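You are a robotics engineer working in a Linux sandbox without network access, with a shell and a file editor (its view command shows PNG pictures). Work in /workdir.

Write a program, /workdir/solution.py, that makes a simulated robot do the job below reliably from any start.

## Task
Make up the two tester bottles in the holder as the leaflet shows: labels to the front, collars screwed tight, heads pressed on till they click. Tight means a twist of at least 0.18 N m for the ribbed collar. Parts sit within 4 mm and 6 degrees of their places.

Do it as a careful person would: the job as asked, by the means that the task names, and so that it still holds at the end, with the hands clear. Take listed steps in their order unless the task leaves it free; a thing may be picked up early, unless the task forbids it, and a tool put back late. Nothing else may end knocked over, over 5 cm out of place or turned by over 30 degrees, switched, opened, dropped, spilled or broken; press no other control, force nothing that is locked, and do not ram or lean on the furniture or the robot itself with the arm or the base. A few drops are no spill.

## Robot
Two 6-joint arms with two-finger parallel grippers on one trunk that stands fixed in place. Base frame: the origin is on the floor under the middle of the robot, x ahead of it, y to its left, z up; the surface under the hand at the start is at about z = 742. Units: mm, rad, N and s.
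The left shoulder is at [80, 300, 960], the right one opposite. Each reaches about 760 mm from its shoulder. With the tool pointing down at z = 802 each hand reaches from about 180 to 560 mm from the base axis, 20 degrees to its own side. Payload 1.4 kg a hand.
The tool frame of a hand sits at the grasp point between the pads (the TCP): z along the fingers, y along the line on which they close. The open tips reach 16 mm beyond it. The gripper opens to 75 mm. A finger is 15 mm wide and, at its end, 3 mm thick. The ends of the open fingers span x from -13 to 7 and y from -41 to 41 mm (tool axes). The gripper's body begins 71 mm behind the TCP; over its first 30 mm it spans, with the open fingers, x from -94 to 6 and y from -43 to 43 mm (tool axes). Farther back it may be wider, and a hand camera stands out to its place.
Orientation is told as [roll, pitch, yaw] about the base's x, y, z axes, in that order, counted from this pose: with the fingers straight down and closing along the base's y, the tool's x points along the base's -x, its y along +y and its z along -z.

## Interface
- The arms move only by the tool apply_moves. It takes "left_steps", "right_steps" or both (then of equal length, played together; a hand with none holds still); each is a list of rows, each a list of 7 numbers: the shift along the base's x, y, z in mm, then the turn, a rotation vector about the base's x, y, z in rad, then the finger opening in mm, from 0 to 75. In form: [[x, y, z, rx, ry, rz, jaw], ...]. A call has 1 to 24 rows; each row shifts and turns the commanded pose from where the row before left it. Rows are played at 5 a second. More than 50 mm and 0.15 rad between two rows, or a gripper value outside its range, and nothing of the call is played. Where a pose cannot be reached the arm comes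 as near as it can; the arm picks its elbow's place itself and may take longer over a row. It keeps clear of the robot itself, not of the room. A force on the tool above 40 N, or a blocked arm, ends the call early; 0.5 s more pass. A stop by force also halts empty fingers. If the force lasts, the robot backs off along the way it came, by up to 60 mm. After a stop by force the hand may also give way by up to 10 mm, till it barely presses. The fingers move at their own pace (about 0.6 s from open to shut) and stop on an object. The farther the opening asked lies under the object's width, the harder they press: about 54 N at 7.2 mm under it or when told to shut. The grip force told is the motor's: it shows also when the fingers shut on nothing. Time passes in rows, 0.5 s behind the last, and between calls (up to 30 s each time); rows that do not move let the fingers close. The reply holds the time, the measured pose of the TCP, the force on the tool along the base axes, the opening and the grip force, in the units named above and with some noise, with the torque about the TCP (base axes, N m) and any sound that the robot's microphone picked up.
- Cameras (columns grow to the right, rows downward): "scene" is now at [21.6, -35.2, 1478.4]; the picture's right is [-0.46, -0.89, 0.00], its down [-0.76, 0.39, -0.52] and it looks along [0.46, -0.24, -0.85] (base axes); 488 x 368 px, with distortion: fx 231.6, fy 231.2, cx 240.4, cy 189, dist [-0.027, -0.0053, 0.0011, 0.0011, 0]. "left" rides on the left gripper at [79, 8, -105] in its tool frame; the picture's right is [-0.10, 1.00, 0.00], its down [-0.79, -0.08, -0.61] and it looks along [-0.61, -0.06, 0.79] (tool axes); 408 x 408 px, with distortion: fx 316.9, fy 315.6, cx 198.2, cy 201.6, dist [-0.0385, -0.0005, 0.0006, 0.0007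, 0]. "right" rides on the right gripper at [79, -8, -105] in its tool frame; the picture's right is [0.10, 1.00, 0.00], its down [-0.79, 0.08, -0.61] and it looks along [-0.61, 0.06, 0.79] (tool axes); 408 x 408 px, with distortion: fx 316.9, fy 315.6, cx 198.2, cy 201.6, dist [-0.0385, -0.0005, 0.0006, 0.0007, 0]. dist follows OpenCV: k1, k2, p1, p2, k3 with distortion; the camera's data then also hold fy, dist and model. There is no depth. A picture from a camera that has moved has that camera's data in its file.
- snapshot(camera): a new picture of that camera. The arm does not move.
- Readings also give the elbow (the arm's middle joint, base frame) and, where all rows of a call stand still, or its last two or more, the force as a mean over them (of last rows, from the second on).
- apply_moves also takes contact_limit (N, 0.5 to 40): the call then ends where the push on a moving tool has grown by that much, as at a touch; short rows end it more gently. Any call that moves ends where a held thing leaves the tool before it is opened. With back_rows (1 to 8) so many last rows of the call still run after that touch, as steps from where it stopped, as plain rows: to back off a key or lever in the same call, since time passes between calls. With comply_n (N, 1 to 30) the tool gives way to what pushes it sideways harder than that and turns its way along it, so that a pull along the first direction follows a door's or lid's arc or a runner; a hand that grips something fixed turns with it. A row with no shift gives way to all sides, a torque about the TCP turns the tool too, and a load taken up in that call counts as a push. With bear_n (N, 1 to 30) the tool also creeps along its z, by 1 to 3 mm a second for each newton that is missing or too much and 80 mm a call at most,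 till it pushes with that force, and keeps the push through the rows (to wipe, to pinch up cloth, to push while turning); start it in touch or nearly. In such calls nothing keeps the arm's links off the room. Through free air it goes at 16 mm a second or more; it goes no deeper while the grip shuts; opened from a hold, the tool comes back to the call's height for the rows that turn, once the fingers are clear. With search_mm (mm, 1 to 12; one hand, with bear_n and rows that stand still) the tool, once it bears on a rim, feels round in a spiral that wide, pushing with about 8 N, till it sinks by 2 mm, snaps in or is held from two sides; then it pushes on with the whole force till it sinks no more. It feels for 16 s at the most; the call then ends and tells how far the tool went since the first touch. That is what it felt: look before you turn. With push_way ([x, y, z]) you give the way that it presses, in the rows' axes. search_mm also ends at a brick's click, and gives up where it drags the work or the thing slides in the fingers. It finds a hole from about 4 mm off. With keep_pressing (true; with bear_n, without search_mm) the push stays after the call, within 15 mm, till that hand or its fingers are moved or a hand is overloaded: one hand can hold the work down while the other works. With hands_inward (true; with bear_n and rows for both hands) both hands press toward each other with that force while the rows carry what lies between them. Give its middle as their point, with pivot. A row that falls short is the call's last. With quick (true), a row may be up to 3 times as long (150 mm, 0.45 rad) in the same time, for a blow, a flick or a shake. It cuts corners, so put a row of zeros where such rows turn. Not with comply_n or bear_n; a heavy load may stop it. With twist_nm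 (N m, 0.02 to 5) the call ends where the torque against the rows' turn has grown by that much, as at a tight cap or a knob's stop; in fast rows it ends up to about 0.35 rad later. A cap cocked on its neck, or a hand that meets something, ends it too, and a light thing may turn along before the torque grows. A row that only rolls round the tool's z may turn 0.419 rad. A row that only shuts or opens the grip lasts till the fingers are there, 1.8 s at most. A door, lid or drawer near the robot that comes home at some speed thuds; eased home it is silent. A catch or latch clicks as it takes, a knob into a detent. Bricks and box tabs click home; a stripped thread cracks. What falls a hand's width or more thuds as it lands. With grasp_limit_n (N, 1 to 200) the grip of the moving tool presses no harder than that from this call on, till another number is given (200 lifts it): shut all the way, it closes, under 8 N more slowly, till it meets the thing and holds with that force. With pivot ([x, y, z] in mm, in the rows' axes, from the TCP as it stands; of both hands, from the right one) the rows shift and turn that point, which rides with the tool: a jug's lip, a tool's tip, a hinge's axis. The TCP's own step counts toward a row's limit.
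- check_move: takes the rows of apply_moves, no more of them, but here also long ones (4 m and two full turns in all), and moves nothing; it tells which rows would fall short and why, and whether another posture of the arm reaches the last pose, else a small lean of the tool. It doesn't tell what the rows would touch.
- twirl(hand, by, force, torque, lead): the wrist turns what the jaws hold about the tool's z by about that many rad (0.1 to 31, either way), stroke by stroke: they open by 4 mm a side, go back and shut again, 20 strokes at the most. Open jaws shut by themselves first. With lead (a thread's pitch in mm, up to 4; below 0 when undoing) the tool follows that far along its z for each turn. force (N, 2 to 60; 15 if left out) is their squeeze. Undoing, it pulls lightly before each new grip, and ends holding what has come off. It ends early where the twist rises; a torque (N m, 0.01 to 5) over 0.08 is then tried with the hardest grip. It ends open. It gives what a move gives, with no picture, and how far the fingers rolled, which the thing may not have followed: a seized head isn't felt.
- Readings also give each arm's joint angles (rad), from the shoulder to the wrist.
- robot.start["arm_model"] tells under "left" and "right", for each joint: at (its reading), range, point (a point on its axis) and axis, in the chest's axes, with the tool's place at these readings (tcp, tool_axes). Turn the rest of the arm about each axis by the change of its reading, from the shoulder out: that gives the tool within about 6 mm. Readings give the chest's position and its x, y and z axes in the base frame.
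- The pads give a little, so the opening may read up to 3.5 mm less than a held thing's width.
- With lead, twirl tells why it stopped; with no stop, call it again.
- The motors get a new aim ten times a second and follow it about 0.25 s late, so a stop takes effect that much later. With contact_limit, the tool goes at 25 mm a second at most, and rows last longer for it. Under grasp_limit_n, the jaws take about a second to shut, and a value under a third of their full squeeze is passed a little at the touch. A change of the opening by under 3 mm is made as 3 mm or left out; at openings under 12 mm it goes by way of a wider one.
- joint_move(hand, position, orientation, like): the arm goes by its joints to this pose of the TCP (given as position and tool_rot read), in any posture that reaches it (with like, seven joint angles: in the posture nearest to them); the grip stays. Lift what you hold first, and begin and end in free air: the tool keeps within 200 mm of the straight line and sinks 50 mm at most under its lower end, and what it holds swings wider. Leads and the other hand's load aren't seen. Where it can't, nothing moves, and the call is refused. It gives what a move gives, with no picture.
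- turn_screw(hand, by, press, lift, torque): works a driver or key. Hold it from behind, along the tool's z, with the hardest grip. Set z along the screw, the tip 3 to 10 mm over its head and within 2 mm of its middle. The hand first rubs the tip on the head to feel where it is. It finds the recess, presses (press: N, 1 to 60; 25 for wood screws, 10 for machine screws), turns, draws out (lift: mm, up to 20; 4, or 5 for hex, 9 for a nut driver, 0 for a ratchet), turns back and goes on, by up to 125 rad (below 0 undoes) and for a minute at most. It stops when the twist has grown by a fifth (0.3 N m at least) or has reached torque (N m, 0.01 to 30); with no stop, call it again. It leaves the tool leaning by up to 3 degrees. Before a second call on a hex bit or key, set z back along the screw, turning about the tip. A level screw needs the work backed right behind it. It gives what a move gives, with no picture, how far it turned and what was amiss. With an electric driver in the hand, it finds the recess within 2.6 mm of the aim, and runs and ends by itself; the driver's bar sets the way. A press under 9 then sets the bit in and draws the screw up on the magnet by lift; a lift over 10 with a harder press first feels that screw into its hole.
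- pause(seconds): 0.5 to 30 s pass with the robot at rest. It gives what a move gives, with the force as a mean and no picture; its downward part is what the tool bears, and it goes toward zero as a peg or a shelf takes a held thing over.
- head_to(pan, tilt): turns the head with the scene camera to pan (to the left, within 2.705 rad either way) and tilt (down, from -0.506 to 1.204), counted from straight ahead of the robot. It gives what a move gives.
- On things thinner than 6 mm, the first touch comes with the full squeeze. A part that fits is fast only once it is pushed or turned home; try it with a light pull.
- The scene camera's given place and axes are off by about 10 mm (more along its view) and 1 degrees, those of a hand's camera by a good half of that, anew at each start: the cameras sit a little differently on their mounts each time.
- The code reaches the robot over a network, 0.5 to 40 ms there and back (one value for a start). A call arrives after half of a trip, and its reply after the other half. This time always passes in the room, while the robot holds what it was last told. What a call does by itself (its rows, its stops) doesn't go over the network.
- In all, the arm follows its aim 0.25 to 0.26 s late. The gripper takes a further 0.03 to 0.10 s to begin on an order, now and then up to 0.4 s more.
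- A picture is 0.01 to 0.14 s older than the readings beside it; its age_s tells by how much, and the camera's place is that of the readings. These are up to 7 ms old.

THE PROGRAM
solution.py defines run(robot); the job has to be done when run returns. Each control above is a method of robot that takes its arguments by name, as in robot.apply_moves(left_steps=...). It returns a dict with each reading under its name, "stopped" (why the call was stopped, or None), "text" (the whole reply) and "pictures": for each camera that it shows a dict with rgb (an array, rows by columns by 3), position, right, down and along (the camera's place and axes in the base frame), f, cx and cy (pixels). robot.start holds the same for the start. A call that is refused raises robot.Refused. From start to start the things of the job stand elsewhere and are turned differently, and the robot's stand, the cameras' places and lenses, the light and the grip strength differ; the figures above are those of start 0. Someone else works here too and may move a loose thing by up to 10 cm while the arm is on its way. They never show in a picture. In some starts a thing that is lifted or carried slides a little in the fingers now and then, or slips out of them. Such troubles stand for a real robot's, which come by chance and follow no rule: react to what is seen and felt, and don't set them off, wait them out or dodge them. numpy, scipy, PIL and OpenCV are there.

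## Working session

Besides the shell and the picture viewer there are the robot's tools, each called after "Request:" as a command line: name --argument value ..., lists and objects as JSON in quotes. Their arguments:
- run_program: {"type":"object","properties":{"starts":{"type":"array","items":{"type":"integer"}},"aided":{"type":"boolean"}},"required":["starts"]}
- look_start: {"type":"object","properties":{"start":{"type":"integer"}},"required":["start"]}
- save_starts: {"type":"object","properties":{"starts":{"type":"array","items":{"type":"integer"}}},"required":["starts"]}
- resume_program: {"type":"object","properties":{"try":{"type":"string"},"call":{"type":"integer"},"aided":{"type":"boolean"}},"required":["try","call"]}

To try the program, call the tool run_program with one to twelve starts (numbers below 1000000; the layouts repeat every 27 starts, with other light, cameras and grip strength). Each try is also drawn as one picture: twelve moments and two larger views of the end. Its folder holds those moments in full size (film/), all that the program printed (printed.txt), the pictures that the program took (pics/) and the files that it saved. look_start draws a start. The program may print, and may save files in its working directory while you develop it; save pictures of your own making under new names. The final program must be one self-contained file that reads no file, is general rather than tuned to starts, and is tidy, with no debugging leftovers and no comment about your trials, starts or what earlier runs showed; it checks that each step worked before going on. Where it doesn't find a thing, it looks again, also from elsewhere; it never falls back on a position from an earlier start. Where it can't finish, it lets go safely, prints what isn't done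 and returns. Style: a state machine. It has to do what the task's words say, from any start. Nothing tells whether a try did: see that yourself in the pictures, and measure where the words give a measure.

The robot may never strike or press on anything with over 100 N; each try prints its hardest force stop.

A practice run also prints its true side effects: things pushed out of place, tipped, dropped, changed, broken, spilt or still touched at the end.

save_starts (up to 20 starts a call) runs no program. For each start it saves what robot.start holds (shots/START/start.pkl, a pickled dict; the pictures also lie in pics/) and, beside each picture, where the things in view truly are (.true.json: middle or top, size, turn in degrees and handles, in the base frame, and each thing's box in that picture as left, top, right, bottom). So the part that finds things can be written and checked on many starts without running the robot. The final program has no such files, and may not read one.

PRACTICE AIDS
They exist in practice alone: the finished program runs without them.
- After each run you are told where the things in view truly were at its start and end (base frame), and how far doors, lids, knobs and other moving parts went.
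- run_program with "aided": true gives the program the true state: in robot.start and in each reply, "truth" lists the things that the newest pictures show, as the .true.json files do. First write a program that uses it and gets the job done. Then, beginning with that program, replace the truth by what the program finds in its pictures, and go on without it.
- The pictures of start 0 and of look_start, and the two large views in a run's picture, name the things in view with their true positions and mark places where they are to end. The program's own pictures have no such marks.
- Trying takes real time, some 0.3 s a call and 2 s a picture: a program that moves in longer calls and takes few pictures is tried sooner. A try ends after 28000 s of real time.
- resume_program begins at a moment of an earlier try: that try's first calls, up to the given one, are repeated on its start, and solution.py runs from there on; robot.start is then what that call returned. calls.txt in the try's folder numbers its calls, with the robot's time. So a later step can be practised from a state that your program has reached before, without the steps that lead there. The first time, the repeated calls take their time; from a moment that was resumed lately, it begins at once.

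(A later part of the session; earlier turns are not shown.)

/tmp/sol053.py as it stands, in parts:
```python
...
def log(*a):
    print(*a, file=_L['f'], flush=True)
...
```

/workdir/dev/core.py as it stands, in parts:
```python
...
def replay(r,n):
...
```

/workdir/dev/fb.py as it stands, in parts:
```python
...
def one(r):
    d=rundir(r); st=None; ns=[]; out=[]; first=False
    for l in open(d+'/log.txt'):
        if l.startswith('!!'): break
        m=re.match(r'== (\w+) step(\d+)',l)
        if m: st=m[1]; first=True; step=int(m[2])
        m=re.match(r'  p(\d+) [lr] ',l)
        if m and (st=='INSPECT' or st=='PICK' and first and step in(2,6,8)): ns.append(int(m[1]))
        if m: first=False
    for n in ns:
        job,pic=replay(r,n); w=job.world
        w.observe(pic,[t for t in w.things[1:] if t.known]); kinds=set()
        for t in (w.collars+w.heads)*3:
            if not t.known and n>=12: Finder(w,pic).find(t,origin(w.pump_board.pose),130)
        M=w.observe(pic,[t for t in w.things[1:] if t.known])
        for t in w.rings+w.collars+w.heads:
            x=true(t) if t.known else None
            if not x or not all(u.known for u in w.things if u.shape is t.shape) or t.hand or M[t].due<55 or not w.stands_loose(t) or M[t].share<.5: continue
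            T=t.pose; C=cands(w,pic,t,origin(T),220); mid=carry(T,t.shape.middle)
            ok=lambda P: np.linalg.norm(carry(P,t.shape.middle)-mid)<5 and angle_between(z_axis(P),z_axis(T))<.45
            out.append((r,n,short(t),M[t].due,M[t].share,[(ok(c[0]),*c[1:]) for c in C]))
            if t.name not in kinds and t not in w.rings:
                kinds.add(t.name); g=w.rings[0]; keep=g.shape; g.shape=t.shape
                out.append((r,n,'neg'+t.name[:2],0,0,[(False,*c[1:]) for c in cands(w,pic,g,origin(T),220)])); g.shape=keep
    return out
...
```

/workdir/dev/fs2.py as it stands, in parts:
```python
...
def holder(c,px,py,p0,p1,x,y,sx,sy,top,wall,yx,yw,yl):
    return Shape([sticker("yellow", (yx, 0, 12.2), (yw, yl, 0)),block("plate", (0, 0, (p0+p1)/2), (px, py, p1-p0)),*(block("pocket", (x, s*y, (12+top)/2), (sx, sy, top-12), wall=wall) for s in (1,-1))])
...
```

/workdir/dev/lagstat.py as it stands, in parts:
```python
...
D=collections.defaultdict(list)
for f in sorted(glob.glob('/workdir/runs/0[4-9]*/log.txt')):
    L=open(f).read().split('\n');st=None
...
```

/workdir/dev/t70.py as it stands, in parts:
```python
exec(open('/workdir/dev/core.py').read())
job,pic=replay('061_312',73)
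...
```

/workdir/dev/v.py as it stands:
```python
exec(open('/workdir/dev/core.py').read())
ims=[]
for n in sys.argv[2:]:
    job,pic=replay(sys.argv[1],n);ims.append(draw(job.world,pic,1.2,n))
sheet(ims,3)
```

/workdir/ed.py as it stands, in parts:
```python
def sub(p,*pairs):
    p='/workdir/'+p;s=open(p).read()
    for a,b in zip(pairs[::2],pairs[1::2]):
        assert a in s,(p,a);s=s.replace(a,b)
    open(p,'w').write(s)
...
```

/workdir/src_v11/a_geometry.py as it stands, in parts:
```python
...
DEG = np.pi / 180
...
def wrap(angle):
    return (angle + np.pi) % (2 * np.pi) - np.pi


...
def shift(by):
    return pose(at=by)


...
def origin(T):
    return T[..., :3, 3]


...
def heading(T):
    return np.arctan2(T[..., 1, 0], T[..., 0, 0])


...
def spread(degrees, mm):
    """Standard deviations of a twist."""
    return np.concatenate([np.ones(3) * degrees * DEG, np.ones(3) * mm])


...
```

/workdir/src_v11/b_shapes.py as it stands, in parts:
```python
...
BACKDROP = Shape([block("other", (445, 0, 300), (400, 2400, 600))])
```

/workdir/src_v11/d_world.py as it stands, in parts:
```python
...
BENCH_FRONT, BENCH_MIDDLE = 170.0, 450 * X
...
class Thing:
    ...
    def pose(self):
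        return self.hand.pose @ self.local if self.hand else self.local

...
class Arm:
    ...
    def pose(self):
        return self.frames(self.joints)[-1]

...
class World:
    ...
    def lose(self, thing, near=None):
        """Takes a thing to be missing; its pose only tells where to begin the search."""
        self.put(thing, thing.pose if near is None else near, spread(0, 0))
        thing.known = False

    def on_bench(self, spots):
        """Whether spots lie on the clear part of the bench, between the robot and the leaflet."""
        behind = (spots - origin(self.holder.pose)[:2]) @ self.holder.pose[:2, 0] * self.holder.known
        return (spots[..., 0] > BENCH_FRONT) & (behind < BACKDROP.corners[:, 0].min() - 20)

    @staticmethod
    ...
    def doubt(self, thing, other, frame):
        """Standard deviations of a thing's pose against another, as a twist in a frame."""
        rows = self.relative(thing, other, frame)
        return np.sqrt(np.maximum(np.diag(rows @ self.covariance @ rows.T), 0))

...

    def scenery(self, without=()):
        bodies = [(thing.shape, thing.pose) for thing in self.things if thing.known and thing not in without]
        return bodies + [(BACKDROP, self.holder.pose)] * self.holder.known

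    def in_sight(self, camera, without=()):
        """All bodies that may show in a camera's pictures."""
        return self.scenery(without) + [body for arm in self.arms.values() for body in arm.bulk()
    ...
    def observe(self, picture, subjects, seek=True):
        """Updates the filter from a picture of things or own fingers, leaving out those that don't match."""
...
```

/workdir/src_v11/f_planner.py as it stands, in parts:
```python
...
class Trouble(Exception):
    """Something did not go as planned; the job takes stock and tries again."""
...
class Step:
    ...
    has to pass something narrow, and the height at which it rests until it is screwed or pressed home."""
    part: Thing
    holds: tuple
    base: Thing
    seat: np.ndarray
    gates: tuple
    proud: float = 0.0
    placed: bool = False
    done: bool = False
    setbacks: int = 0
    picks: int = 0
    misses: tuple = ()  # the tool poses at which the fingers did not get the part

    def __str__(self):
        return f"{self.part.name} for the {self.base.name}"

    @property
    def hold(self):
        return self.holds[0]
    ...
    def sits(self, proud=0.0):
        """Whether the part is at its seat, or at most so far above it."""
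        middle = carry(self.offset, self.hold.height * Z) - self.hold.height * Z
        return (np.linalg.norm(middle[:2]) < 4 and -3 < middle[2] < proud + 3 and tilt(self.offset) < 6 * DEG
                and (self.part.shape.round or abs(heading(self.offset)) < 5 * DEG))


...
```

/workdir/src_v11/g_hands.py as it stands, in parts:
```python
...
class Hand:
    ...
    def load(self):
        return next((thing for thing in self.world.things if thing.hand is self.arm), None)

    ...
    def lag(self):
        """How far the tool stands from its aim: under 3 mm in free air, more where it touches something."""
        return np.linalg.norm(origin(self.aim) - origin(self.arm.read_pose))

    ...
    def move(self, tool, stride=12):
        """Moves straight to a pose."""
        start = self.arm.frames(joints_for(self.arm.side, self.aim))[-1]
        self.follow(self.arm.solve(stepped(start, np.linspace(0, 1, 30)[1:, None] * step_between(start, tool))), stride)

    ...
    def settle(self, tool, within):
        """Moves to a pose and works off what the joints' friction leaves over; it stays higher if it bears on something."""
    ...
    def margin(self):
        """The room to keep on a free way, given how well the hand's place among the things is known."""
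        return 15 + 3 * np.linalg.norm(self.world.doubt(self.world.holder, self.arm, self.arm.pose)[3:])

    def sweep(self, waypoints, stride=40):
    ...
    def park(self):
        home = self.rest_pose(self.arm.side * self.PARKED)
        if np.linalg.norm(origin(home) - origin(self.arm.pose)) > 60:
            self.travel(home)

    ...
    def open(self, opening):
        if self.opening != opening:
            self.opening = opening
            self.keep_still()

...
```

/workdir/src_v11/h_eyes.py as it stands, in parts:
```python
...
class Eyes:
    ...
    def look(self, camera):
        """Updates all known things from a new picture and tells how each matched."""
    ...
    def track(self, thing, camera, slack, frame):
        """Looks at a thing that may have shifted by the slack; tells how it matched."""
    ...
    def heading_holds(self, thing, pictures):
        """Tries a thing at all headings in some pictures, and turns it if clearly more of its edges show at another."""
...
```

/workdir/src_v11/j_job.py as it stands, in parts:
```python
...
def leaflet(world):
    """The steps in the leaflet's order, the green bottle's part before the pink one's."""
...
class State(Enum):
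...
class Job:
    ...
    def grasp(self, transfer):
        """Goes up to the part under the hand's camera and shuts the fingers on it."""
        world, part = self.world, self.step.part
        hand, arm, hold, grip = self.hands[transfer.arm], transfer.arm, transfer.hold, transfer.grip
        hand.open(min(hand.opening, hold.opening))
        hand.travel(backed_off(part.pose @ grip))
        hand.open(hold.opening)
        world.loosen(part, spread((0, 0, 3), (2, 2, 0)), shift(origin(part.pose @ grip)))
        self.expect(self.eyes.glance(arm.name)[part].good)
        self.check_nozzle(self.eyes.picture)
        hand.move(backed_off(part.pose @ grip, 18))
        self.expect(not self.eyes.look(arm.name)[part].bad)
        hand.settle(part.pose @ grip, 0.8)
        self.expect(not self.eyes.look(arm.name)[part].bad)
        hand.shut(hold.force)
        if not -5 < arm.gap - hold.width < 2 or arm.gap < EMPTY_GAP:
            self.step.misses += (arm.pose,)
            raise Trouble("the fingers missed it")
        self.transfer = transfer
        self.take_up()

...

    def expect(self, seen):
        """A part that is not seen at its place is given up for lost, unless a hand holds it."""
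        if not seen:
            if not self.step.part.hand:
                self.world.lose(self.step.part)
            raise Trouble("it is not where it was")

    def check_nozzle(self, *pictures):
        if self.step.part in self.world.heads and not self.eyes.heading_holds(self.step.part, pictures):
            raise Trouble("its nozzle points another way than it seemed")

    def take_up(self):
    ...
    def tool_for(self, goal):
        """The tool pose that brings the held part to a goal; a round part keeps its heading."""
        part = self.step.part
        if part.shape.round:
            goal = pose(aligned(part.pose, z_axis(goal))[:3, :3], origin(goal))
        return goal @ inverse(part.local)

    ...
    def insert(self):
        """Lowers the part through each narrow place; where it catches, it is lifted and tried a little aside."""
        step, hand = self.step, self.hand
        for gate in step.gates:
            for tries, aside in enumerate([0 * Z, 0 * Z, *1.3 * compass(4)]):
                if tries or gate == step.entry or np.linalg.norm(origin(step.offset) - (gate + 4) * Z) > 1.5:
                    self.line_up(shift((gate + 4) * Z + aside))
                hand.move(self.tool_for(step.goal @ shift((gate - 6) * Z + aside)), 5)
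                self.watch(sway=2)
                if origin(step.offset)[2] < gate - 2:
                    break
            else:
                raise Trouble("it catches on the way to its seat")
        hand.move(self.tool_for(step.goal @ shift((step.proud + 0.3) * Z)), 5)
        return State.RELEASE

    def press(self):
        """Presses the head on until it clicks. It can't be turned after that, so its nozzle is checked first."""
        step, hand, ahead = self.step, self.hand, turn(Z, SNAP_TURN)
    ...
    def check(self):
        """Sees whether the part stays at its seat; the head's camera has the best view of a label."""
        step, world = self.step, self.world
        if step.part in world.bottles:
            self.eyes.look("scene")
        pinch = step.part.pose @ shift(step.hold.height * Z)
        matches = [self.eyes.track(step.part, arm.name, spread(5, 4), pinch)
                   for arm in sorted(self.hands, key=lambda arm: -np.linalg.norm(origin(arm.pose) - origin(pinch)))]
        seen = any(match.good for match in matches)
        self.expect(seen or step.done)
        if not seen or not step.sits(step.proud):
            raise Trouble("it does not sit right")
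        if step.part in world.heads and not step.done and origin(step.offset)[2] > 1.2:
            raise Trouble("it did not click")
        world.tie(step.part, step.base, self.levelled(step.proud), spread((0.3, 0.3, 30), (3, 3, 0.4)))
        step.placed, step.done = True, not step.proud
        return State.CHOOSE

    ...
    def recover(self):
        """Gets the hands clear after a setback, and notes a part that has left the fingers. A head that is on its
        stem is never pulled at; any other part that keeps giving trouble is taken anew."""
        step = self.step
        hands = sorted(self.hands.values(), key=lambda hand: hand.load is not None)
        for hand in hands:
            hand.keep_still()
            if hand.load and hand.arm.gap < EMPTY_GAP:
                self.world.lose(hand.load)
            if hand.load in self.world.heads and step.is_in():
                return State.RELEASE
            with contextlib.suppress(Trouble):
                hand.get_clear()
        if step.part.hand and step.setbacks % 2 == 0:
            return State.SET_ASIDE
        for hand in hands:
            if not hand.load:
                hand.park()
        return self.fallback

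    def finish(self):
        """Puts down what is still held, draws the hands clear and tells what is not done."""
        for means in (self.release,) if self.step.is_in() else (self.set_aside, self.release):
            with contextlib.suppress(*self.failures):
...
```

```bash
cd /workdir && cat > dev/t71.py <<'E'
exec(open('/workdir/dev/core.py').read())
for n in list(range(14,36,3))+list(range(47,76)):
    job,pic=replay('061_312',n);w=job.world
    print(n,job.state.name,[round(h.margin()) for h in job.hands.values()],[origin(a.pose).round() for a in w.arms.values()],w.doubt(w.holder,w.arms['left'],w.arms['left'].pose)*[57,57,57,1,1,1],np.linalg.eigvalsh(w.covariance).min())
E
python3 dev/t71.py
```

```text
14 INSPECT [25, 21] [array([ 234.,  508., 1039.]), array([ 426., -380.,  955.])] [0.38 0.37 0.3  2.07 1.61 1.81] -4.895467063443034e-16
17 CHOOSE [24, 22] [array([ 235.,  508., 1039.]), array([ 235., -507., 1039.])] [0.38 0.37 0.3  2.02 1.59 1.77] -2.4289903764010106e-15
20 PICK [20, 22] [array([582.,  50., 905.]), array([ 234., -507., 1039.])] [0.2  0.23 0.25 1.06 0.96 0.71] -5.9688721769380576e-15
23 CARRY [20, 17] [array([501., -78., 961.]), array([ 435., -238.,  902.])] [0.24 0.24 0.3  1.15 1.03 0.82] -1.2201819596425254e-15
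26 INSERT [17, 17] [array([502., -79., 954.]), array([ 435., -239.,  902.])] [0.15 0.15 0.2  0.34 0.41 0.52] -1.099843027872543e-15
29 CHECK [21, 20] [array([484., -67., 944.]), array([ 435., -239.,  902.])] [0.42 0.24 0.41 1.35 1.13 0.92] -3.667974409792467e-15
32 CHOOSE [17, 17] [array([485., -66., 946.]), array([ 435., -239.,  903.])] [0.14 0.14 0.18 0.24 0.33 0.46] -1.2113481451647672e-15
35 PICK [20, 22] [array([592., 161., 907.]), array([ 235., -506., 1039.])] [0.19 0.21 0.29 0.82 1.04 0.83] -2.7083243712001475e-15
47 CHOOSE [17, 17] [array([ 359., -136.,  932.]), array([ 277., -299.,  955.])] [0.13 0.11 0.16 0.26 0.36 0.43] -2.464037970930601e-15
48 PICK [23, 20] [array([ 234.,  508., 1041.]), array([ 372., -143.,  941.])] [0.29 0.32 0.29 1.7  1.21 1.47] -3.1772885864903948e-15
49 PICK [23, 18] [array([ 233.,  508., 1040.]), array([ 375., -153.,  917.])] [0.29 0.32 0.29 1.66 1.18 1.46] -1.912068380845811e-15
50 PICK [22, 18] [array([ 233.,  508., 1040.]), array([ 377., -160.,  900.])] [0.29 0.32 0.29 1.63 1.17 1.45] -4.063795819455331e-15
51 CHOOSE [22, 18] [array([ 233.,  508., 1040.]), array([ 379., -161.,  924.])] [0.29 0.32 0.29 1.61 1.16 1.45] -3.509339276681225e-15
52 CARRY [43, 26] [array([275., -16., 890.]), array([ 497., -183.,  965.])] [1.15 0.23 1.66 2.15 8.98 1.42] -4.04041935736984e-15
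53 CARRY [19, 19] [array([274., -15., 891.]), array([ 498., -183.,  965.])] [0.17 0.12 0.24 0.39 1.07 0.46] -1.987012095765699e-20
54 CARRY [19, 18] [array([274., -15., 891.]), array([ 496., -183.,  966.])] [0.17 0.12 0.24 0.4  1.07 0.46] -3.927629193576805e-15
55 INSERT [18, 18] [array([275., -15., 892.]), array([ 499., -184.,  957.])] [0.15 0.12 0.21 0.4  0.81 0.43] -5.203310888440948e-15
56 INSERT [18, 17] [array([275., -15., 892.]), array([ 498., -185.,  957.])] [0.14 0.13 0.2  0.43 0.72 0.43] -6.947806192016782e-15
57 INSERT [17, 18] [array([275., -15., 892.]), array([ 499., -185.,  959.])] [0.13 0.12 0.19 0.36 0.62 0.41] -2.1087823422747852e-15
58 INSERT [18, 17] [array([275., -15., 892.]), array([ 499., -185.,  959.])] [0.13 0.13 0.19 0.41 0.61 0.41] -3.5941553381104225e-16
59 INSERT [17, 17] [array([275., -15., 892.]), array([ 499., -185.,  958.])] [0.12 0.12 0.18 0.34 0.54 0.4 ] -2.1761663084822055e-15
60 INSERT [17, 17] [array([274., -15., 892.]), array([ 499., -186.,  959.])] [0.13 0.12 0.18 0.39 0.54 0.41] -1.8419734100156408e-15
61 INSERT [17, 18] [array([275., -15., 892.]), array([ 499., -185.,  959.])] [0.12 0.12 0.18 0.35 0.5  0.4 ] -6.788379853298502e-16
62 INSERT [17, 17] [array([274., -15., 892.]), array([ 499., -185.,  960.])] [0.12 0.13 0.18 0.4  0.51 0.4 ] -3.7981324099892885e-15
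63 INSERT [17, 18] [array([275., -15., 892.]), array([ 499., -184.,  949.])] [0.12 0.12 0.17 0.33 0.46 0.39] -1.7459764745041585e-18
64 INSERT [17, 17] [array([274., -15., 892.]), array([ 498., -185.,  949.])] [0.12 0.12 0.18 0.38 0.48 0.4 ] -3.7275659345355066e-20
65 CHECK [23, 20] [array([275., -15., 892.]), array([ 501., -198.,  956.])] [0.31 0.12 0.44 0.7  2.35 0.57] -3.0194225521944422e-18
66 CHECK [21, 20] [array([274., -15., 893.]), array([ 501., -198.,  956.])] [0.25 0.13 0.37 0.55 1.87 0.48] -3.69545491455453e-15
67 CHECK [18, 19] [array([274., -15., 892.]), array([ 501., -198.,  956.])] [0.15 0.11 0.22 0.33 0.92 0.41] -2.591258471659627e-16
68 CHOOSE [23, 21] [array([ 234.,  508., 1039.]), array([ 235., -506., 1040.])] [0.27 0.31 0.3  1.78 1.18 1.34] -3.4425401438293923e-16
69 PICK [23, 20] [array([ 234.,  508., 1039.]), array([ 479., -183.,  959.])] [0.27 0.31 0.3  1.76 1.17 1.34] -4.177396644535364e-15
70 PICK [22, 18] [array([ 234.,  508., 1039.]), array([ 487., -182.,  933.])] [0.27 0.31 0.29 1.61 1.07 1.33] -4.10134485505665e-15
71 PICK [22, 18] [array([ 234.,  508., 1039.]), array([ 494., -181.,  915.])] [0.27 0.31 0.29 1.54 1.04 1.33] -1.540196564644439e-17
72 CHOOSE [22, 19] [array([ 234.,  508., 1039.]), array([ 495., -181.,  967.])] [0.27 0.31 0.29 1.5  1.02 1.33] -3.930046071736958e-15
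73 CARRY [124, 31] [array([ 234.,  508., 1039.]), array([ 495., -180.,  966.])] [ 0.83  0.31  2.89 31.   17.09  8.53] -8.909887906768617e-17
74 CARRY [39, 18] [array([ 234.,  508., 1039.]), array([ 495., -182.,  965.])] [0.32 0.31 0.68 6.89 3.45 2.26] -7.89904076109391e-16
75 INSERT [39, 19] [array([ 234.,  508., 1039.]), array([ 489., -180.,  962.])] [0.32 0.31 0.68 6.89 3.44 2.27] -1.311352132179547e-19
```

```bash
cd /workdir && ls shots | wc -l && ls shots/0 shots/0/pics && python3 - <<'E'
import json,glob,numpy as np,collections
D=collections.defaultdict(list)
for d in sorted(glob.glob('/workdir/shots/*'),key=lambda s:int(s.split('/')[-1])):
    T={}
    for f in glob.glob(d+'/pics/*.true.json'):
        j=json.load(open(f));j=j if isinstance(j,list) else j.get('things')
        for x in j: T[(x['name'],tuple(np.round(x.get('centre',x.get('top')))))]=x
    h=[x for x in T.values() if x['name']=='bottle holder']
    if not h: continue
    h=h[0];a=np.radians(h['yaw']);R=np.array([[np.cos(a),-np.sin(a)],[np.sin(a),np.cos(a)]])
    if d.endswith('/0'): print(h)
    for x in T.values():
        c=np.array(x.get('centre',x.get('top')))[:2]
        D[x['name']].append([*((c-h['centre'][:2])@R),*c])
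np.set_printoptions(suppress=True,precision=0)
for k,v in D.items(): v=np.array(v);print(k,len(v),v.min(0),v.max(0))
E
cat src/e_finder.py
```

```text
32
shots/0:
pics
start.pkl

shots/0/pics:
000_left.json
000_left.png
000_left.true.json
000_right.json
000_right.png
000_right.true.json
000_scene.json
000_scene.png
000_scene.true.json
{'name': 'bottle holder', 'centre': [393.0, -207.0, 768.0], 'size': [220.0, 100.0, 52.0], 'yaw': -104.0, 'tilt': 0, 'foot_top_z': [742.0, 794.0]}
green bottle 24 [-213.   24.  450.  -28.] [-172.   88.  599.  329.]
green neck ring 23 [-335.  -65.  322.   76.] [-241.  144.  599.  435.]
pump 45 [ 216.   68.  400. -508.] [291.  80. 595. -69.]
pink bottle 24 [-334.   52.  422.   63.] [-273.  110.  608.  462.]
pink neck ring 24 [-320.  -67.  371.  -28.] [-165.   50.  534.  383.]
ribbed collar 48 [ 144.  -30.  329. -428.] [234.   8. 506. -40.]
pump head 48 [ 278.  -28.  293. -522.] [ 350.   -1.  496. -155.]
bottle holder 24 [   0.    0.  393. -208.] [  0.   0. 521. 130.]
pump board 23 [ 254.   24.  362. -462.] [ 261.   32.  546. -117.]
bottle board 22 [-258.    5.  405.   23.] [-231.   44.  563.  378.]
orange towel 5 [-456.  232.  646.  239.] [-454.  237.  781.  565.]
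teal t-shirt 9 [ 462.  247.  566. -672.] [ 466.  253.  785. -279.]
tester leaflet 3 [ -66.  309.  732. -294.] [ 69. 347. 776. 183.]
# -------------------------------------------------------------------------------------- finding

@functools.cache
def surface(shape):
    """Points on the outside of a shape, with their normals and paints."""
    random, found = np.random.default_rng(0), []
    for way in unit(random.normal(size=(24, 3))):
        eye = shape.middle + 1000 * way
        rays = unit(random.uniform(shape.corners.min(0), shape.corners.max(0), (120, 3)) - eye)
        depth, paint, normal, _ = cast([(shape, np.eye(4))], eye, rays)
        met = np.isfinite(depth)
        found.append(np.column_stack([eye + rays[met] * depth[met, None], normal[met], paint[met]]))
    rows = random.permutation(np.vstack(found))[:300]
    return rows[:, :3], rows[:, 3:6], rows[:, 6].astype(int)


def misfit(tone, paint, normal):
    return np.sum(((tone - lit(paint, normal)) / PAINT_SPREAD[paint]) ** 2, -1)


class Evidence:
    """What a picture shows beyond the things known so far: for each pixel, the depth of what is known
    and the misfit of colour that a new thing has to beat. White at the back is the leaflet's paper."""
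    STRIDE = 3

    def __init__(self, world, picture):
        self.picture, self.camera = picture, world.camera_pose(picture)
        grid = np.stack(np.meshgrid(*(np.arange(1.0, size, self.STRIDE) for size in picture.size)), -1)
        eye, rays = origin(self.camera), picture.rays(grid.reshape(-1, 2)) @ self.camera[:3, :3].T
        depth, paint, normal, _ = cast(world.in_sight(picture.camera), eye, rays)
        depth = np.minimum(depth, 1e4)
        ahead = np.all(np.abs((eye + rays * depth[:, None])[:, :2] - (430, 0)) < (230, 500), 1)
        known = ahead & (paint != PAINT["other"])
        offsets = sample(picture.tone, grid).reshape(-1, 3) - lit(paint, normal)
        self.tone = picture.tone - np.median(offsets[known] if known.any() else offsets, 0)

        def full(values):
            return cv2.resize(values.reshape(*grid.shape[:2], -1).astype(np.float32), tuple(picture.size),
                              interpolation=cv2.INTER_NEAREST)

        as_known = np.sum(((self.tone - full(lit(paint, normal))) / full(PAINT_SPREAD[paint])) ** 2, -1)
        as_any = np.min([misfit(self.tone, each, 0.7 * Z) for name, each in PAINT.items() if name != "other"], 0)
        paper = (full(paint) == PAINT["other"]) & (misfit(self.tone, PAINT["white"], 0.7 * Z) < 12)
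        self.depth, self.rival = full(depth), np.minimum(np.minimum(as_known, as_any + 6), 12) * ~paper

    def rays_to(self, paint):
        row, column = np.nonzero(self.rival - misfit(self.tone, paint, 0.7 * Z) > 2)
        return self.picture.rays(np.column_stack([column, row]).astype(float)) @ self.camera[:3, :3].T

    def scores(self, shape, poses):
        """For each pose, how far a shape's paints show inside its outline and not around it; 1 at best."""
        points, normals, paints = surface(shape)
        sight, normals = carry(poses, points) - origin(self.camera), normals @ np.swapaxes(poses[:, :3, :3], 1, 2)
        pixels, reach = self.picture.project(sight @ self.camera[:3, :3]), np.linalg.norm(sight, axis=-1)

        def evidence(at, paint, normal, distance):
            column, row = np.moveaxis(np.clip(at.round(), 0, self.picture.size - 1).astype(int), -1, 0)
            shown = self.picture.shows(at, 0) & (distance < self.depth[row, column] + 15)
            return shown * np.tanh((self.rival[row, column] - misfit(self.tone[row, column], paint, normal)) / 3)

        facing = np.maximum(-np.sum(sight * normals, -1), 0) / np.sqrt(np.bincount(paints))[paints]
        inside = np.sum(facing * evidence(pixels, paints, normals, reach).clip(-0.2), 1) / facing.sum(1).clip(1e-9)
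        ways = compass(16)[:, :2]
        outermost = np.take_along_axis(pixels, (pixels @ ways.T).argmax(1)[..., None], 1)
        outermost = np.hstack([outermost, (outermost + np.roll(outermost, 1, 1)) / 2])
        around = outermost + np.vstack([ways, ways]) * (2 + 6 * self.picture.focal[0] / reach.mean(1))[:, None, None]
        return inside - 1.5 * np.maximum(evidence(around, shape.paint, 0.7 * Z, 0), 0).mean(1)


class Finder:
    """Looks for a thing within a radius of a point, in one picture or in several that an arm has just taken."""
    ROUNDS = ((0.15, 60), (0.15, 40), (0.08, 24), (0.04, 16), (0.02, 12))  # scatter, and how many guesses are kept

    def __init__(self, world, pictures, thing, near, radius):
        self.world, self.pictures, self.thing, self.near, self.radius = world, pictures, thing, near, radius
        self.riders = {rider: inverse(thing.pose) @ rider.pose for rider in world.riders(thing)}
        self.before = world.remember()
        for each in (thing, *self.riders):
            each.known = False
        self.bare = world.remember()
        self.views = [Evidence(world, world.attend(picture)) for picture in pictures]
        world.recall(self.before)

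    def scores(self, poses):
        return np.mean([view.scores(self.thing.shape, poses) for view in self.views], 0)

    def allowed(self, spots):
        return (np.linalg.norm(spots - self.near[:2], axis=1) < self.radius) & self.world.on_bench(spots)

    def seeds(self, view, propped):
        """A trial for each pixel of the thing's paint: attitude, x, y, heading, two slopes and a rise."""
        shape, random, rays = self.thing.shape, self.world.random, view.rays_to(self.thing.shape.paint)
        attitude = random.integers(-1, len(shape.attitudes), len(rays)).clip(0)
        headings, rise = random.uniform(0, 2 * np.pi, len(rays)), propped * random.exponential(15, len(rays))
        core, middle = np.moveaxis(carry(turn(Z, headings) @ shape.attitudes[attitude], [shape.core, shape.middle]), 1, 0)
        drop = origin(self.world.table.pose)[2] + BOARD_TOP / 2 + core[:, 2] + rise - origin(view.camera)[2]
        spots = (origin(view.camera) + rays * (drop / np.minimum(rays[:, 2], -0.01))[:, None] + middle - core)[:, :2]
        return np.column_stack([attitude, spots, headings, propped * random.normal(0, 0.3, spots.shape), rise])[self.allowed(spots)]

    def poses_of(self, trials):
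        shape = self.thing.shape
        cores = self.world.resting(shape, shape.attitudes[trials[:, 0].astype(int)], trials[:, 1:3], trials[:, 3]) @ shift(shape.core)
        return stepped(cores, np.insert(trials[:, 4:], [2] * 3, 0, axis=1)) @ shift(-shape.core)

    def guesses(self, propped=False):
        """The thing's likeliest poses, at rest on a floor or else propped on anything, by a particle search."""
        shape, random = self.thing.shape, self.world.random
        trials = np.vstack([self.seeds(view, propped) for view in self.views])
        if not len(trials):
            return []
        size = np.ptp(shape.corners, axis=0)[:2].min()
        _, cell, crowd = np.unique((trials[:, 1:3] / size).round(), axis=0, return_inverse=True, return_counts=True)
        chance = 1 / np.sqrt(crowd[cell.ravel()])
        trials = random.choice(trials, 1000 + 600 * len(shape.attitudes) + 2000 * propped, p=chance / chance.sum())
        scales = np.array([0, size, size, 2.5, propped, propped, size * propped])
        for scatter, kept in np.repeat(self.ROUNDS, 1 + propped, 0):
            trials = trials + random.normal(size=trials.shape) * scatter * scales
            poses = self.poses_of(trials)
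            scores, best = self.scores(poses) - ~self.allowed(trials[:, 1:3]), []
            left = np.where(scores > scores.max() - 0.25 - 4 * scatter, scores, -np.inf)
            while len(best) < kept and np.isfinite(left.max()):
                best.append(left.argmax())
                apart = trials - trials[best[-1]]
                spins = shape.round and abs(z_axis(poses[best[-1]])[2]) > 0.8
                alike = ((np.abs(wrap(apart[:, 3])) < 0.6) | spins) & (apart[:, 0] == 0)
                left[alike & (np.linalg.norm(apart[:, 1:3], axis=1) < 0.7 * size)] = -np.inf
            trials = np.repeat(trials[best], 40, 0)
        return [poses[index] for index in best if scores[index] > 0.2]

    def hints(self):
        """Up to two places where the thing's colours seem to show, the nearer one first."""
        spots = [carry(guess, self.thing.shape.middle) for guess in self.guesses()]
        spots = spots[:1] + [spot for spot in spots if np.linalg.norm(spot - spots[0]) > 100][:1]
        return sorted(spots, key=lambda spot: np.linalg.norm(spot - self.near))

    def try_out(self, guess):
        """Fits the thing to the pictures from a guess; gives how well its edges and its colours match."""
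        world, thing = self.world, self.thing
        close = self.pictures[0].camera != "scene" and thing not in world.floor_heights
        world.recall(self.bare)
        world.set_down(thing, guess, 6 if close else 30)
        matches = [world.observe(world.attend(picture), [thing], seek=close)[thing] for picture in self.pictures]
        due = sum(match.due for match in matches)
        return Match(due, sum(match.due * match.share for match in matches) / max(due, 1)), self.scores(thing.pose[None])[0]

    def accepts(self, match, score):
        """Dull colours will do from afar, or where the edges match closely from several sides, as in a shadow."""
        lenient = self.pictures[0].camera == "scene" or len(self.pictures) > 1 and match.share > 0.78
        return match.sure and score > (0.25 if lenient else 0.42) and not self.world.is_sunk(self.thing)

    def find(self):
        """Enters the thing in the world where it matches best, if it does anywhere. What stood on it goes along."""
        world, thing, results = self.world, self.thing, []
        for propped in (False, True)[:len(self.pictures)]:
            for guess in self.guesses(propped):
                match, score = self.try_out(guess)
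                if self.accepts(match, score):
                    unlikely = 0.25 * (propped or min(tilt(guess), 1)) / len(self.pictures) + 0.05 * propped
                    results.append((match.share + score - unlikely, world.remember()))
        world.recall(max(results, key=lambda result: result[0])[1] if results else self.before)
        for rider, place in self.riders.items() if results else ():
            world.put(rider, thing.pose @ place, spread((0.2, 0.2, 2), (1, 1, 0.3)), thing)
        return bool(results)
```

```bash
cd /workdir && diff -r src src_v11 && echo same; PYTHONPATH=. python3 - <<'E'
from ed import *
sub('src/g_hands.py',
'''        return 15 + 3 * np.linalg.norm(self.world.doubt(self.world.holder, self.arm, self.arm.pose)[3:])
''','''        return 15 + 3 * min(np.linalg.norm(self.world.doubt(fixture, self.arm, self.arm.pose)[3:]) for fixture in self.world.floor_heights)
''')
sub('src/d_world.py',
'''    def scenery(self, without=()):
        bodies = [(thing.shape, thing.pose) for thing in self.things if thing.known and thing not in without]
        return bodies + [(BACKDROP, self.holder.pose)] * self.holder.known
''','''    def scenery(self, without=()):
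        """The known bodies and the backdrop, which leaves room behind the parts that are left out to be handled."""
        bodies = [(thing.shape, thing.pose) for thing in self.things if thing.known and thing not in without]
        room = min((self.room_behind(origin(thing.pose)[:2]) for thing in without if len(thing.shape.balls)), default=np.inf)
        return bodies + [(BACKDROP, self.holder.pose @ shift(max(60 - room, 0) * X))] * self.holder.known
''',
'''    def on_bench(self, spots):
        """Whether spots lie on the clear part of the bench, between the robot and the leaflet."""
        behind = (spots - origin(self.holder.pose)[:2]) @ self.holder.pose[:2, 0] * self.holder.known
        return (spots[..., 0] > BENCH_FRONT) & (behind < BACKDROP.corners[:, 0].min() - 20)
''','''    def room_behind(self, spots):
        """How far spots lie in front of the backdrop."""
        return BACKDROP.corners[:, 0].min() - (spots - origin(self.holder.pose)[:2]) @ self.holder.pose[:2, 0] * self.holder.known

    def on_bench(self, spots):
        """Whether spots lie on the clear part of the bench, between the robot and the leaflet."""
        return (spots[..., 0] > BENCH_FRONT) & (self.room_behind(spots) > 20)
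''')
sub('src/f_planner.py',
'''    done: bool = False
''','''    done: bool = False
    missing: bool = False
''')
sub('src/j_job.py',
'''        self.expect(not self.eyes.look(arm.name)[part].bad)
        hand.settle(part.pose @ grip, 0.8)
        self.expect(not self.eyes.look(arm.name)[part].bad)
''','''        self.keep_in_sight(arm)
        hand.settle(part.pose @ grip, 0.8)
        self.keep_in_sight(arm)
''',
'''    def expect(self, seen):
        """A part that is not seen at its place is given up for lost, unless a hand holds it."""
        if not seen:
            if not self.step.part.hand:
                self.world.lose(self.step.part)
            raise Trouble("it is not where it was")
''','''    def expect(self, seen):
        """A part that is not seen at its place counts as missing, unless a hand holds it."""
        if not seen:
            self.step.missing = not self.step.part.hand
            raise Trouble("it is not where it was")

    def keep_in_sight(self, arm):
        """Looks that the part is still before the fingers, and twice if it does not seem so."""
        part = self.step.part
        self.expect(not self.eyes.look(arm.name)[part].bad or self.eyes.track(part, arm.name, spread(1, 3), arm.pose).good)
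''',
'''        if step.part.hand and step.setbacks % 2 == 0:
            return State.SET_ASIDE
        for hand in hands:
            if not hand.load:
                hand.park()
        return self.fallback
''','''        if step.part.hand and step.setbacks % 2 == 0:
            return State.SET_ASIDE
        for hand in hands:
            if not hand.load:
                hand.park()
        if step.missing:
            step.missing = False
            self.world.lose(step.part)
        return self.fallback
''',
'''"""Gets the hands clear after a setback, and notes a part that has left the fingers. A head that is on its
        stem is never pulled at; any other part that keeps giving trouble is taken anew."""''',
'''"""Gets the hands clear after a setback, and notes a part that has left the fingers or its place. A head that
        is on its stem is never pulled at; any other part that keeps giving trouble is taken anew."""''',
'''        hand.move(self.tool_for(step.goal @ shift((step.proud + 0.3) * Z)), 5)
        return State.RELEASE
''','''        hand.move(self.tool_for(step.goal @ shift((step.proud + 0.3) * Z)), 5)
        if hand.lag() > 8:
            raise Trouble("it is held up over its seat")
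        return State.RELEASE
''',
'''        matches = [self.eyes.track(step.part, arm.name, spread(5, 4), pinch)
                   for arm in sorted(self.hands, key=lambda arm: -np.linalg.norm(origin(arm.pose) - origin(pinch)))]
        seen = any(match.good for match in matches)
        self.expect(seen or step.done)
''','''        near, far = sorted(self.hands, key=lambda arm: np.linalg.norm(origin(arm.pose) - origin(pinch)))
        seen = any([self.eyes.track(step.part, arm.name, spread(5, 4), pinch).good for arm in (far, near)])
        self.expect(seen or step.done)
        if not step.sits(step.proud):
            self.eyes.track(step.part, far.name, spread(5, 4), pinch)
''')
E
./lg.sh 061_309 '== PICK step1' '== FINISH' | cut -c1-230 | head -60
```

```text
same
== PICK step1 pink bottle call75 cpu31
  p37 l pibo206:70 T[-4.1 1. 0.8] T[-0.5 1.6 0.7]
  p38 l pibo232:75 T[-5.4 0.8 0.9] T[-0.7 1.5 0.7]
  p39 l pibo246:69 T[-5.8 0.7 0.9] T[-0.7 1.5 0.7]
== CHOOSE step1 pink bottle call84 cpu44
  p40 s ho214:73 pibo23:66 inhand[-2. 0.1 4.6] a[-28.3 0.1] T[-3.5 1.7 1.9] T[-0.8 1.5 0.6]
== SET_ASIDE step1 pink bottle call85 cpu44
  p41 r ho321:76 pibo223:49 inhand[-2. 0.1 4.6] a[-28.3 0.1] T[-1.3 1.7 2. ]/1 T[-0.8 1.7 0.5]
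  p42 l ho301:77 pibo374:42 inhand[-2.1 0.1 4.6] a[-28.3 0.1] T[-1. 3.1 1.6]/1 T[-0.6 1.7 0.4]
  p43 r ho315:75 pibo135:78 inhand[-3.3 -0. 7.6] a[-28.6 -0.3] T[-0.3 0.9 -0.6]/1 T[-0.6 1.8 0.4]
!! Trouble the left arm is at the end of its reach
== RECOVER step1 pink bottle call91 cpu47
== CHOOSE step1 pink bottle call95 cpu47
  p44 s ho125:77 pibo21:72 inhand[-2.8 0.4 7.5] a[-28.6 -0.4] T[0.7 2.8 -0.6]/1 T[-0.7 1.8 0.3]
== SET_ASIDE step1 pink bottle call96 cpu47
!! Trouble the left arm is at the end of its reach
== RECOVER step1 pink bottle call96 cpu47
== SET_ASIDE step1 pink bottle call99 cpu47
!! Trouble the left arm is at the end of its reach
== RECOVER step1 pink bottle call99 cpu47
== CHOOSE step1 pink bottle call102 cpu48
  p45 s ho151:75 pibo29:50 inhand[-2.8 0.4 7.5] a[-28.6 -0.4] T[1.2 2.3 -0.3]/1 T[-0.7 1.9 0.2]
== SET_ASIDE step1 pink bottle call103 cpu48
!! Trouble the left arm is at the end of its reach
== RECOVER step1 pink bottle call103 cpu48
== SET_ASIDE step1 pink bottle call106 cpu48
!! Trouble the left arm is at the end of its reach
== RECOVER step1 pink bottle call106 cpu48
== CHOOSE step1 pink bottle call109 cpu48
  p46 s ho158:72 pibo34:45 inhand[-2.8 0.4 7.4] a[-28.6 -0.4] T[0.5 1.6 -0.8]/1 T[-0.7 1.9 0.1]
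== SET_ASIDE step1 pink bottle call110 cpu48
!! Trouble the left arm is at the end of its reach
== RECOVER step1 pink bottle call110 cpu48
== SET_ASIDE step1 pink bottle call113 cpu48
!! Trouble the left arm is at the end of its reach
== RECOVER step1 pink bottle call113 cpu48
== CHOOSE step1 pink bottle call116 cpu48
  p47 s ho178:76 pibo39:52 inhand[-2.8 0.4 7.4] a[-28.6 -0.4] T[0.9 1.6 -1.6]/1 T[-0.7 1.9 0. ]
== SET_ASIDE step1 pink bottle call117 cpu49
!! Trouble the left arm is at the end of its reach
== RECOVER step1 pink bottle call117 cpu49
== SET_ASIDE step1 pink bottle call120 cpu49
!! Trouble the left arm is at the end of its reach
```

```bash
cd /workdir && python3 dev/v.py 061_309 37 39 41 42 43 44; cat > dev/t72.py <<'E'
exec(open('/workdir/dev/core.py').read())
for n in range(30,47):
    job,pic=replay('061_309',n);w=job.world;b=w.bottles[1];x=true(b)
    print(n,job.state.name,pic.camera,round(heading(b.pose)/DEG,1),x and x['yaw'],round(heading(w.holder.pose)/DEG,1),(true(w.holder) or {}).get('yaw'), w.doubt(b,w.holder,b.pose)[2]/DEG)
E
python3 dev/t72.py
```

```text
30 INSERT right -128.7 -95.0 10.8 -79.0 0.9264602144574517
31 INSERT left -128.7 -95.0 10.8 -79.0 0.9260615302813512
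32 INSERT right -128.7 -95.0 10.8 -79.0 0.92592246843155
33 CHECK scene -128.7 -95.0 10.8 -79.0 1.052049677045196
34 CHECK right -128.7 -95.0 10.8 -79.0 0.9809948277793495
35 CHECK left -128.7 -95.0 10.8 -79.0 0.9335779969854773
36 CHOOSE scene -128.7 -95.0 10.8 -79.0 0.9279621467776303
37 PICK left -128.7 -95.0 10.8 -79.0 3.1399329740781763
38 PICK left -130.4 -95.0 10.9 -79.0 1.537367600954594
39 PICK left -131.6 -95.0 10.9 -79.0 1.075037145895924
40 CHOOSE scene -132.2 -95.0 10.9 -79.0 3.012531555363843
41 SET_ASIDE right 90.1 128.0 10.9 -79.0 2.914589902106891
42 SET_ASIDE left -89.8 128.0 10.9 -79.0 2.9972989072404634
43 SET_ASIDE right -89.6 128.0 10.9 -79.0 2.9899076303198067
44 CHOOSE scene -92.8 128.0 10.9 -79.0 1.195913082732649
45 CHOOSE scene -93.7 128.0 10.9 -79.0 1.1312139015472638
46 CHOOSE scene -93.8 128.0 10.9 -79.0 1.1335921734113443
```

View /tmp/m.png

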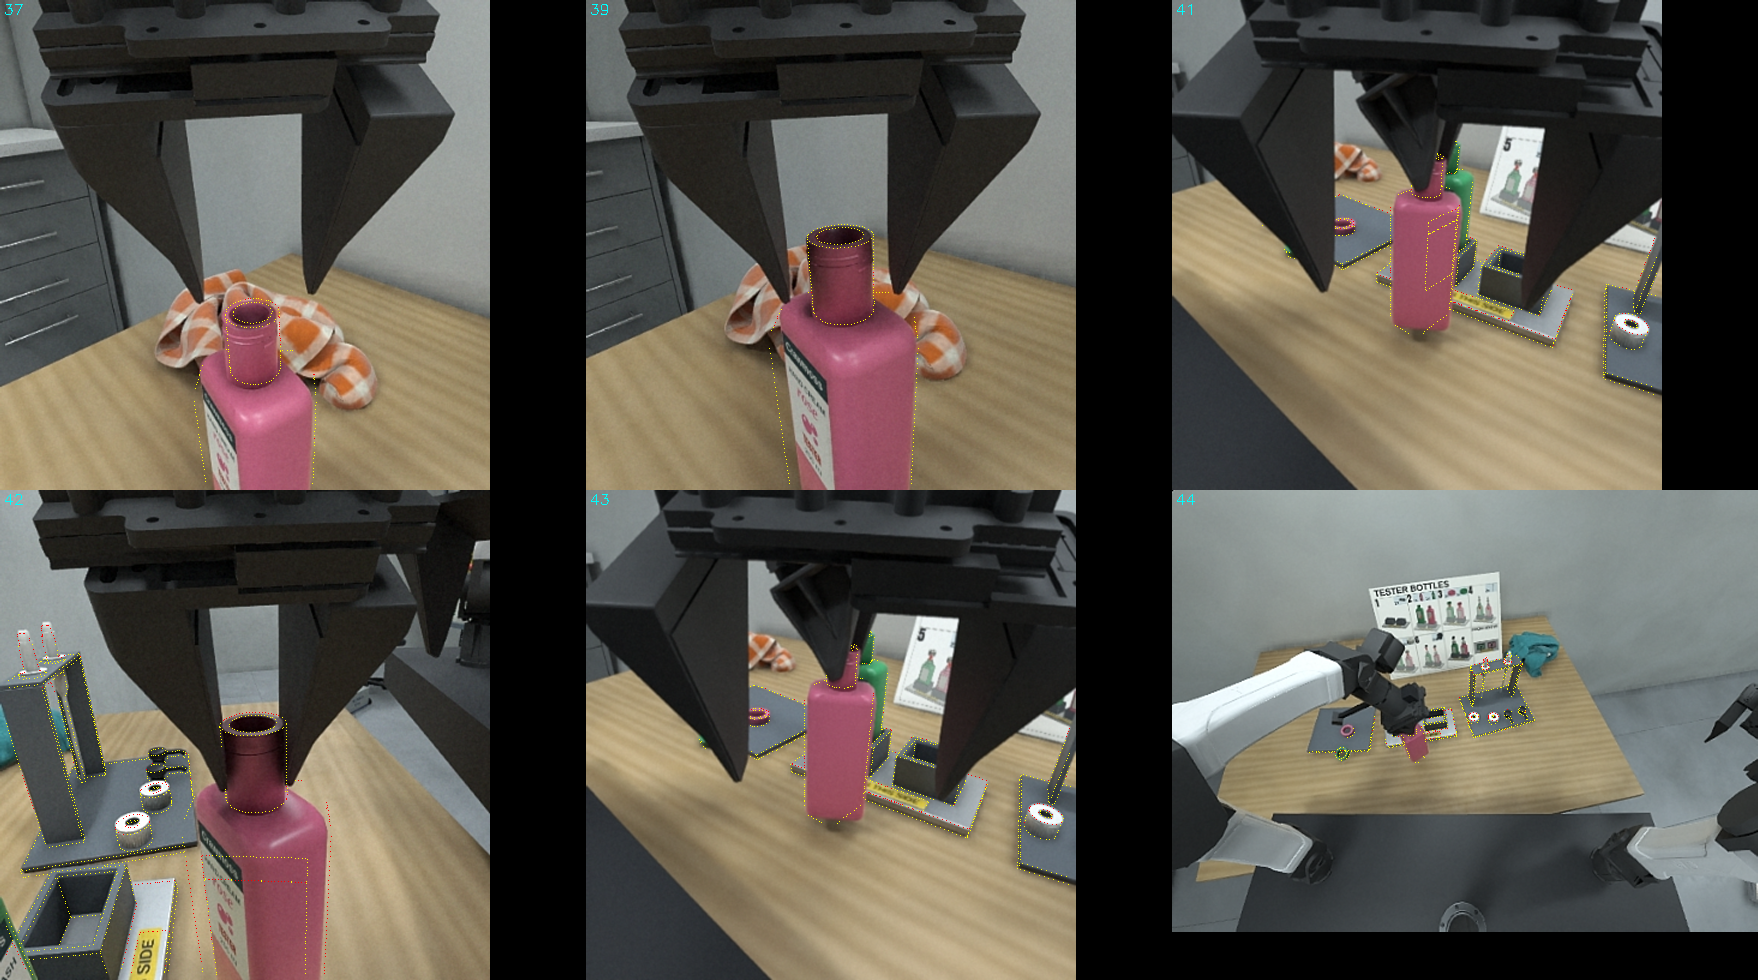

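```bash
cd /workdir && grep -n "find pibo\|^== [A-Z]* step[01] " runs/061_start309/log.txt | head -20; ls -d runs/*/st | wc -l; nproc; cat > dev/t73.py <<'E'
exec(open('/workdir/dev/core.py').read())
import re,multiprocessing as mp
cases=[]
for f in sorted(glob.glob('/workdir/runs/0[4-9]*/log.txt')):
    r=f.split('/')[-2].replace('start','');want=False
    for l in open(f):
        if l.startswith('=='): want=bool(re.match(r'== PICK step[01] ',l))
        m=re.match(r'  p(\d+) [lr]',l)
        if m and want:
            want=False
            if os.path.exists(f[:-7]+f'st/p{int(m[1]):03d}.job'): cases.append((r,int(m[1])))
def go(c):
    try: job,pic=replay(*c)
    except Exception as e: return c,'err',str(e)[:40]
    w=job.world;b=job.step.part;x=true(b)
    if not x: return c,'notruth'
    m=w.observe(pic,[t for t in w.things[1:] if t.known])[b]
    e0=wrap(heading(b.pose)-(x['yaw']+90)*DEG)/DEG;t=time.process_time()
    h=job.eyes.heading_holds(b,[pic])
    return c,m.due,round(m.share,2),round(e0),h,round(wrap(heading(b.pose)-(x['yaw']+90)*DEG)/DEG),x.get('tilt'),round(time.process_time()-t,1)
with mp.Pool(4) as p:
    R=p.map(go,cases)
print(len(R),sum(r[1]=='notruth' for r in R),sum(r[1]=='err' for r in R))
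ok=0
for r in R:
    if len(r)>3 and (abs(r[3])>4 or not r[4]): print(r)
    elif len(r)>3: ok+=1
print(ok,R[-1])
E
python3 dev/t73.py
```

```text
1:== SURVEY step0 green bottle call0 cpu0
16:  find pibo True [504.3 469.8 743.9] h-131 t0 ([499.0, 462.0, 832.0], -95.0, 0)
19:  find pibo True [495.1 461.1 751.5] h-133 t0 ([499.0, 462.0, 832.0], -95.0, 0)
20:== INSPECT step0 green bottle call12 cpu9
52:== CHOOSE step0 green bottle call36 cpu23
54:== PICK step0 green bottle call37 cpu24
64:== CHOOSE step0 green bottle call46 cpu25
66:== CARRY step0 green bottle call47 cpu25
73:== INSERT step0 green bottle call52 cpu26
95:== RELEASE step0 green bottle call69 cpu29
98:== CHECK step0 green bottle call71 cpu29
102:== CHOOSE step0 green bottle call74 cpu30
104:== PICK step1 pink bottle call75 cpu31
115:== CHOOSE step1 pink bottle call84 cpu44
127:== RECOVER step1 pink bottle call91 cpu47
133:== CHOOSE step1 pink bottle call95 cpu47
137:== RECOVER step1 pink bottle call96 cpu47
143:== RECOVER step1 pink bottle call99 cpu47
147:== CHOOSE step1 pink bottle call102 cpu48
151:== RECOVER step1 pink bottle call103 cpu48
212
2
58 0 0
(('054_231', 33), 236, 0.77, 180, np.True_, 180, 0, 1.6)
(('054_231', 48), 239, 0.86, 1, np.False_, -180, 0, 1.8)
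(('054_9118', 33), 282, 0.57, -178, np.False_, -24, 0, 1.6)
(('061_308', 40), 139, 0.91, -137, np.True_, -137, 94, 1.7)
(('061_309', 37), 206, 0.7, -125, np.False_, 1, 0, 1.6)
(('061_312', 33), 229, 0.71, 180, np.True_, 180, 0, 1.6)
(('061_312', 48), 240, 0.86, -1, np.False_, 179, 0, 1.9)
(('061_320', 35), 245, 0.32, 8, np.True_, 8, 0, 1.8)
50 (('061_321', 35), 282, 0.87, 0, np.True_, 0, 0, 1.6)
```

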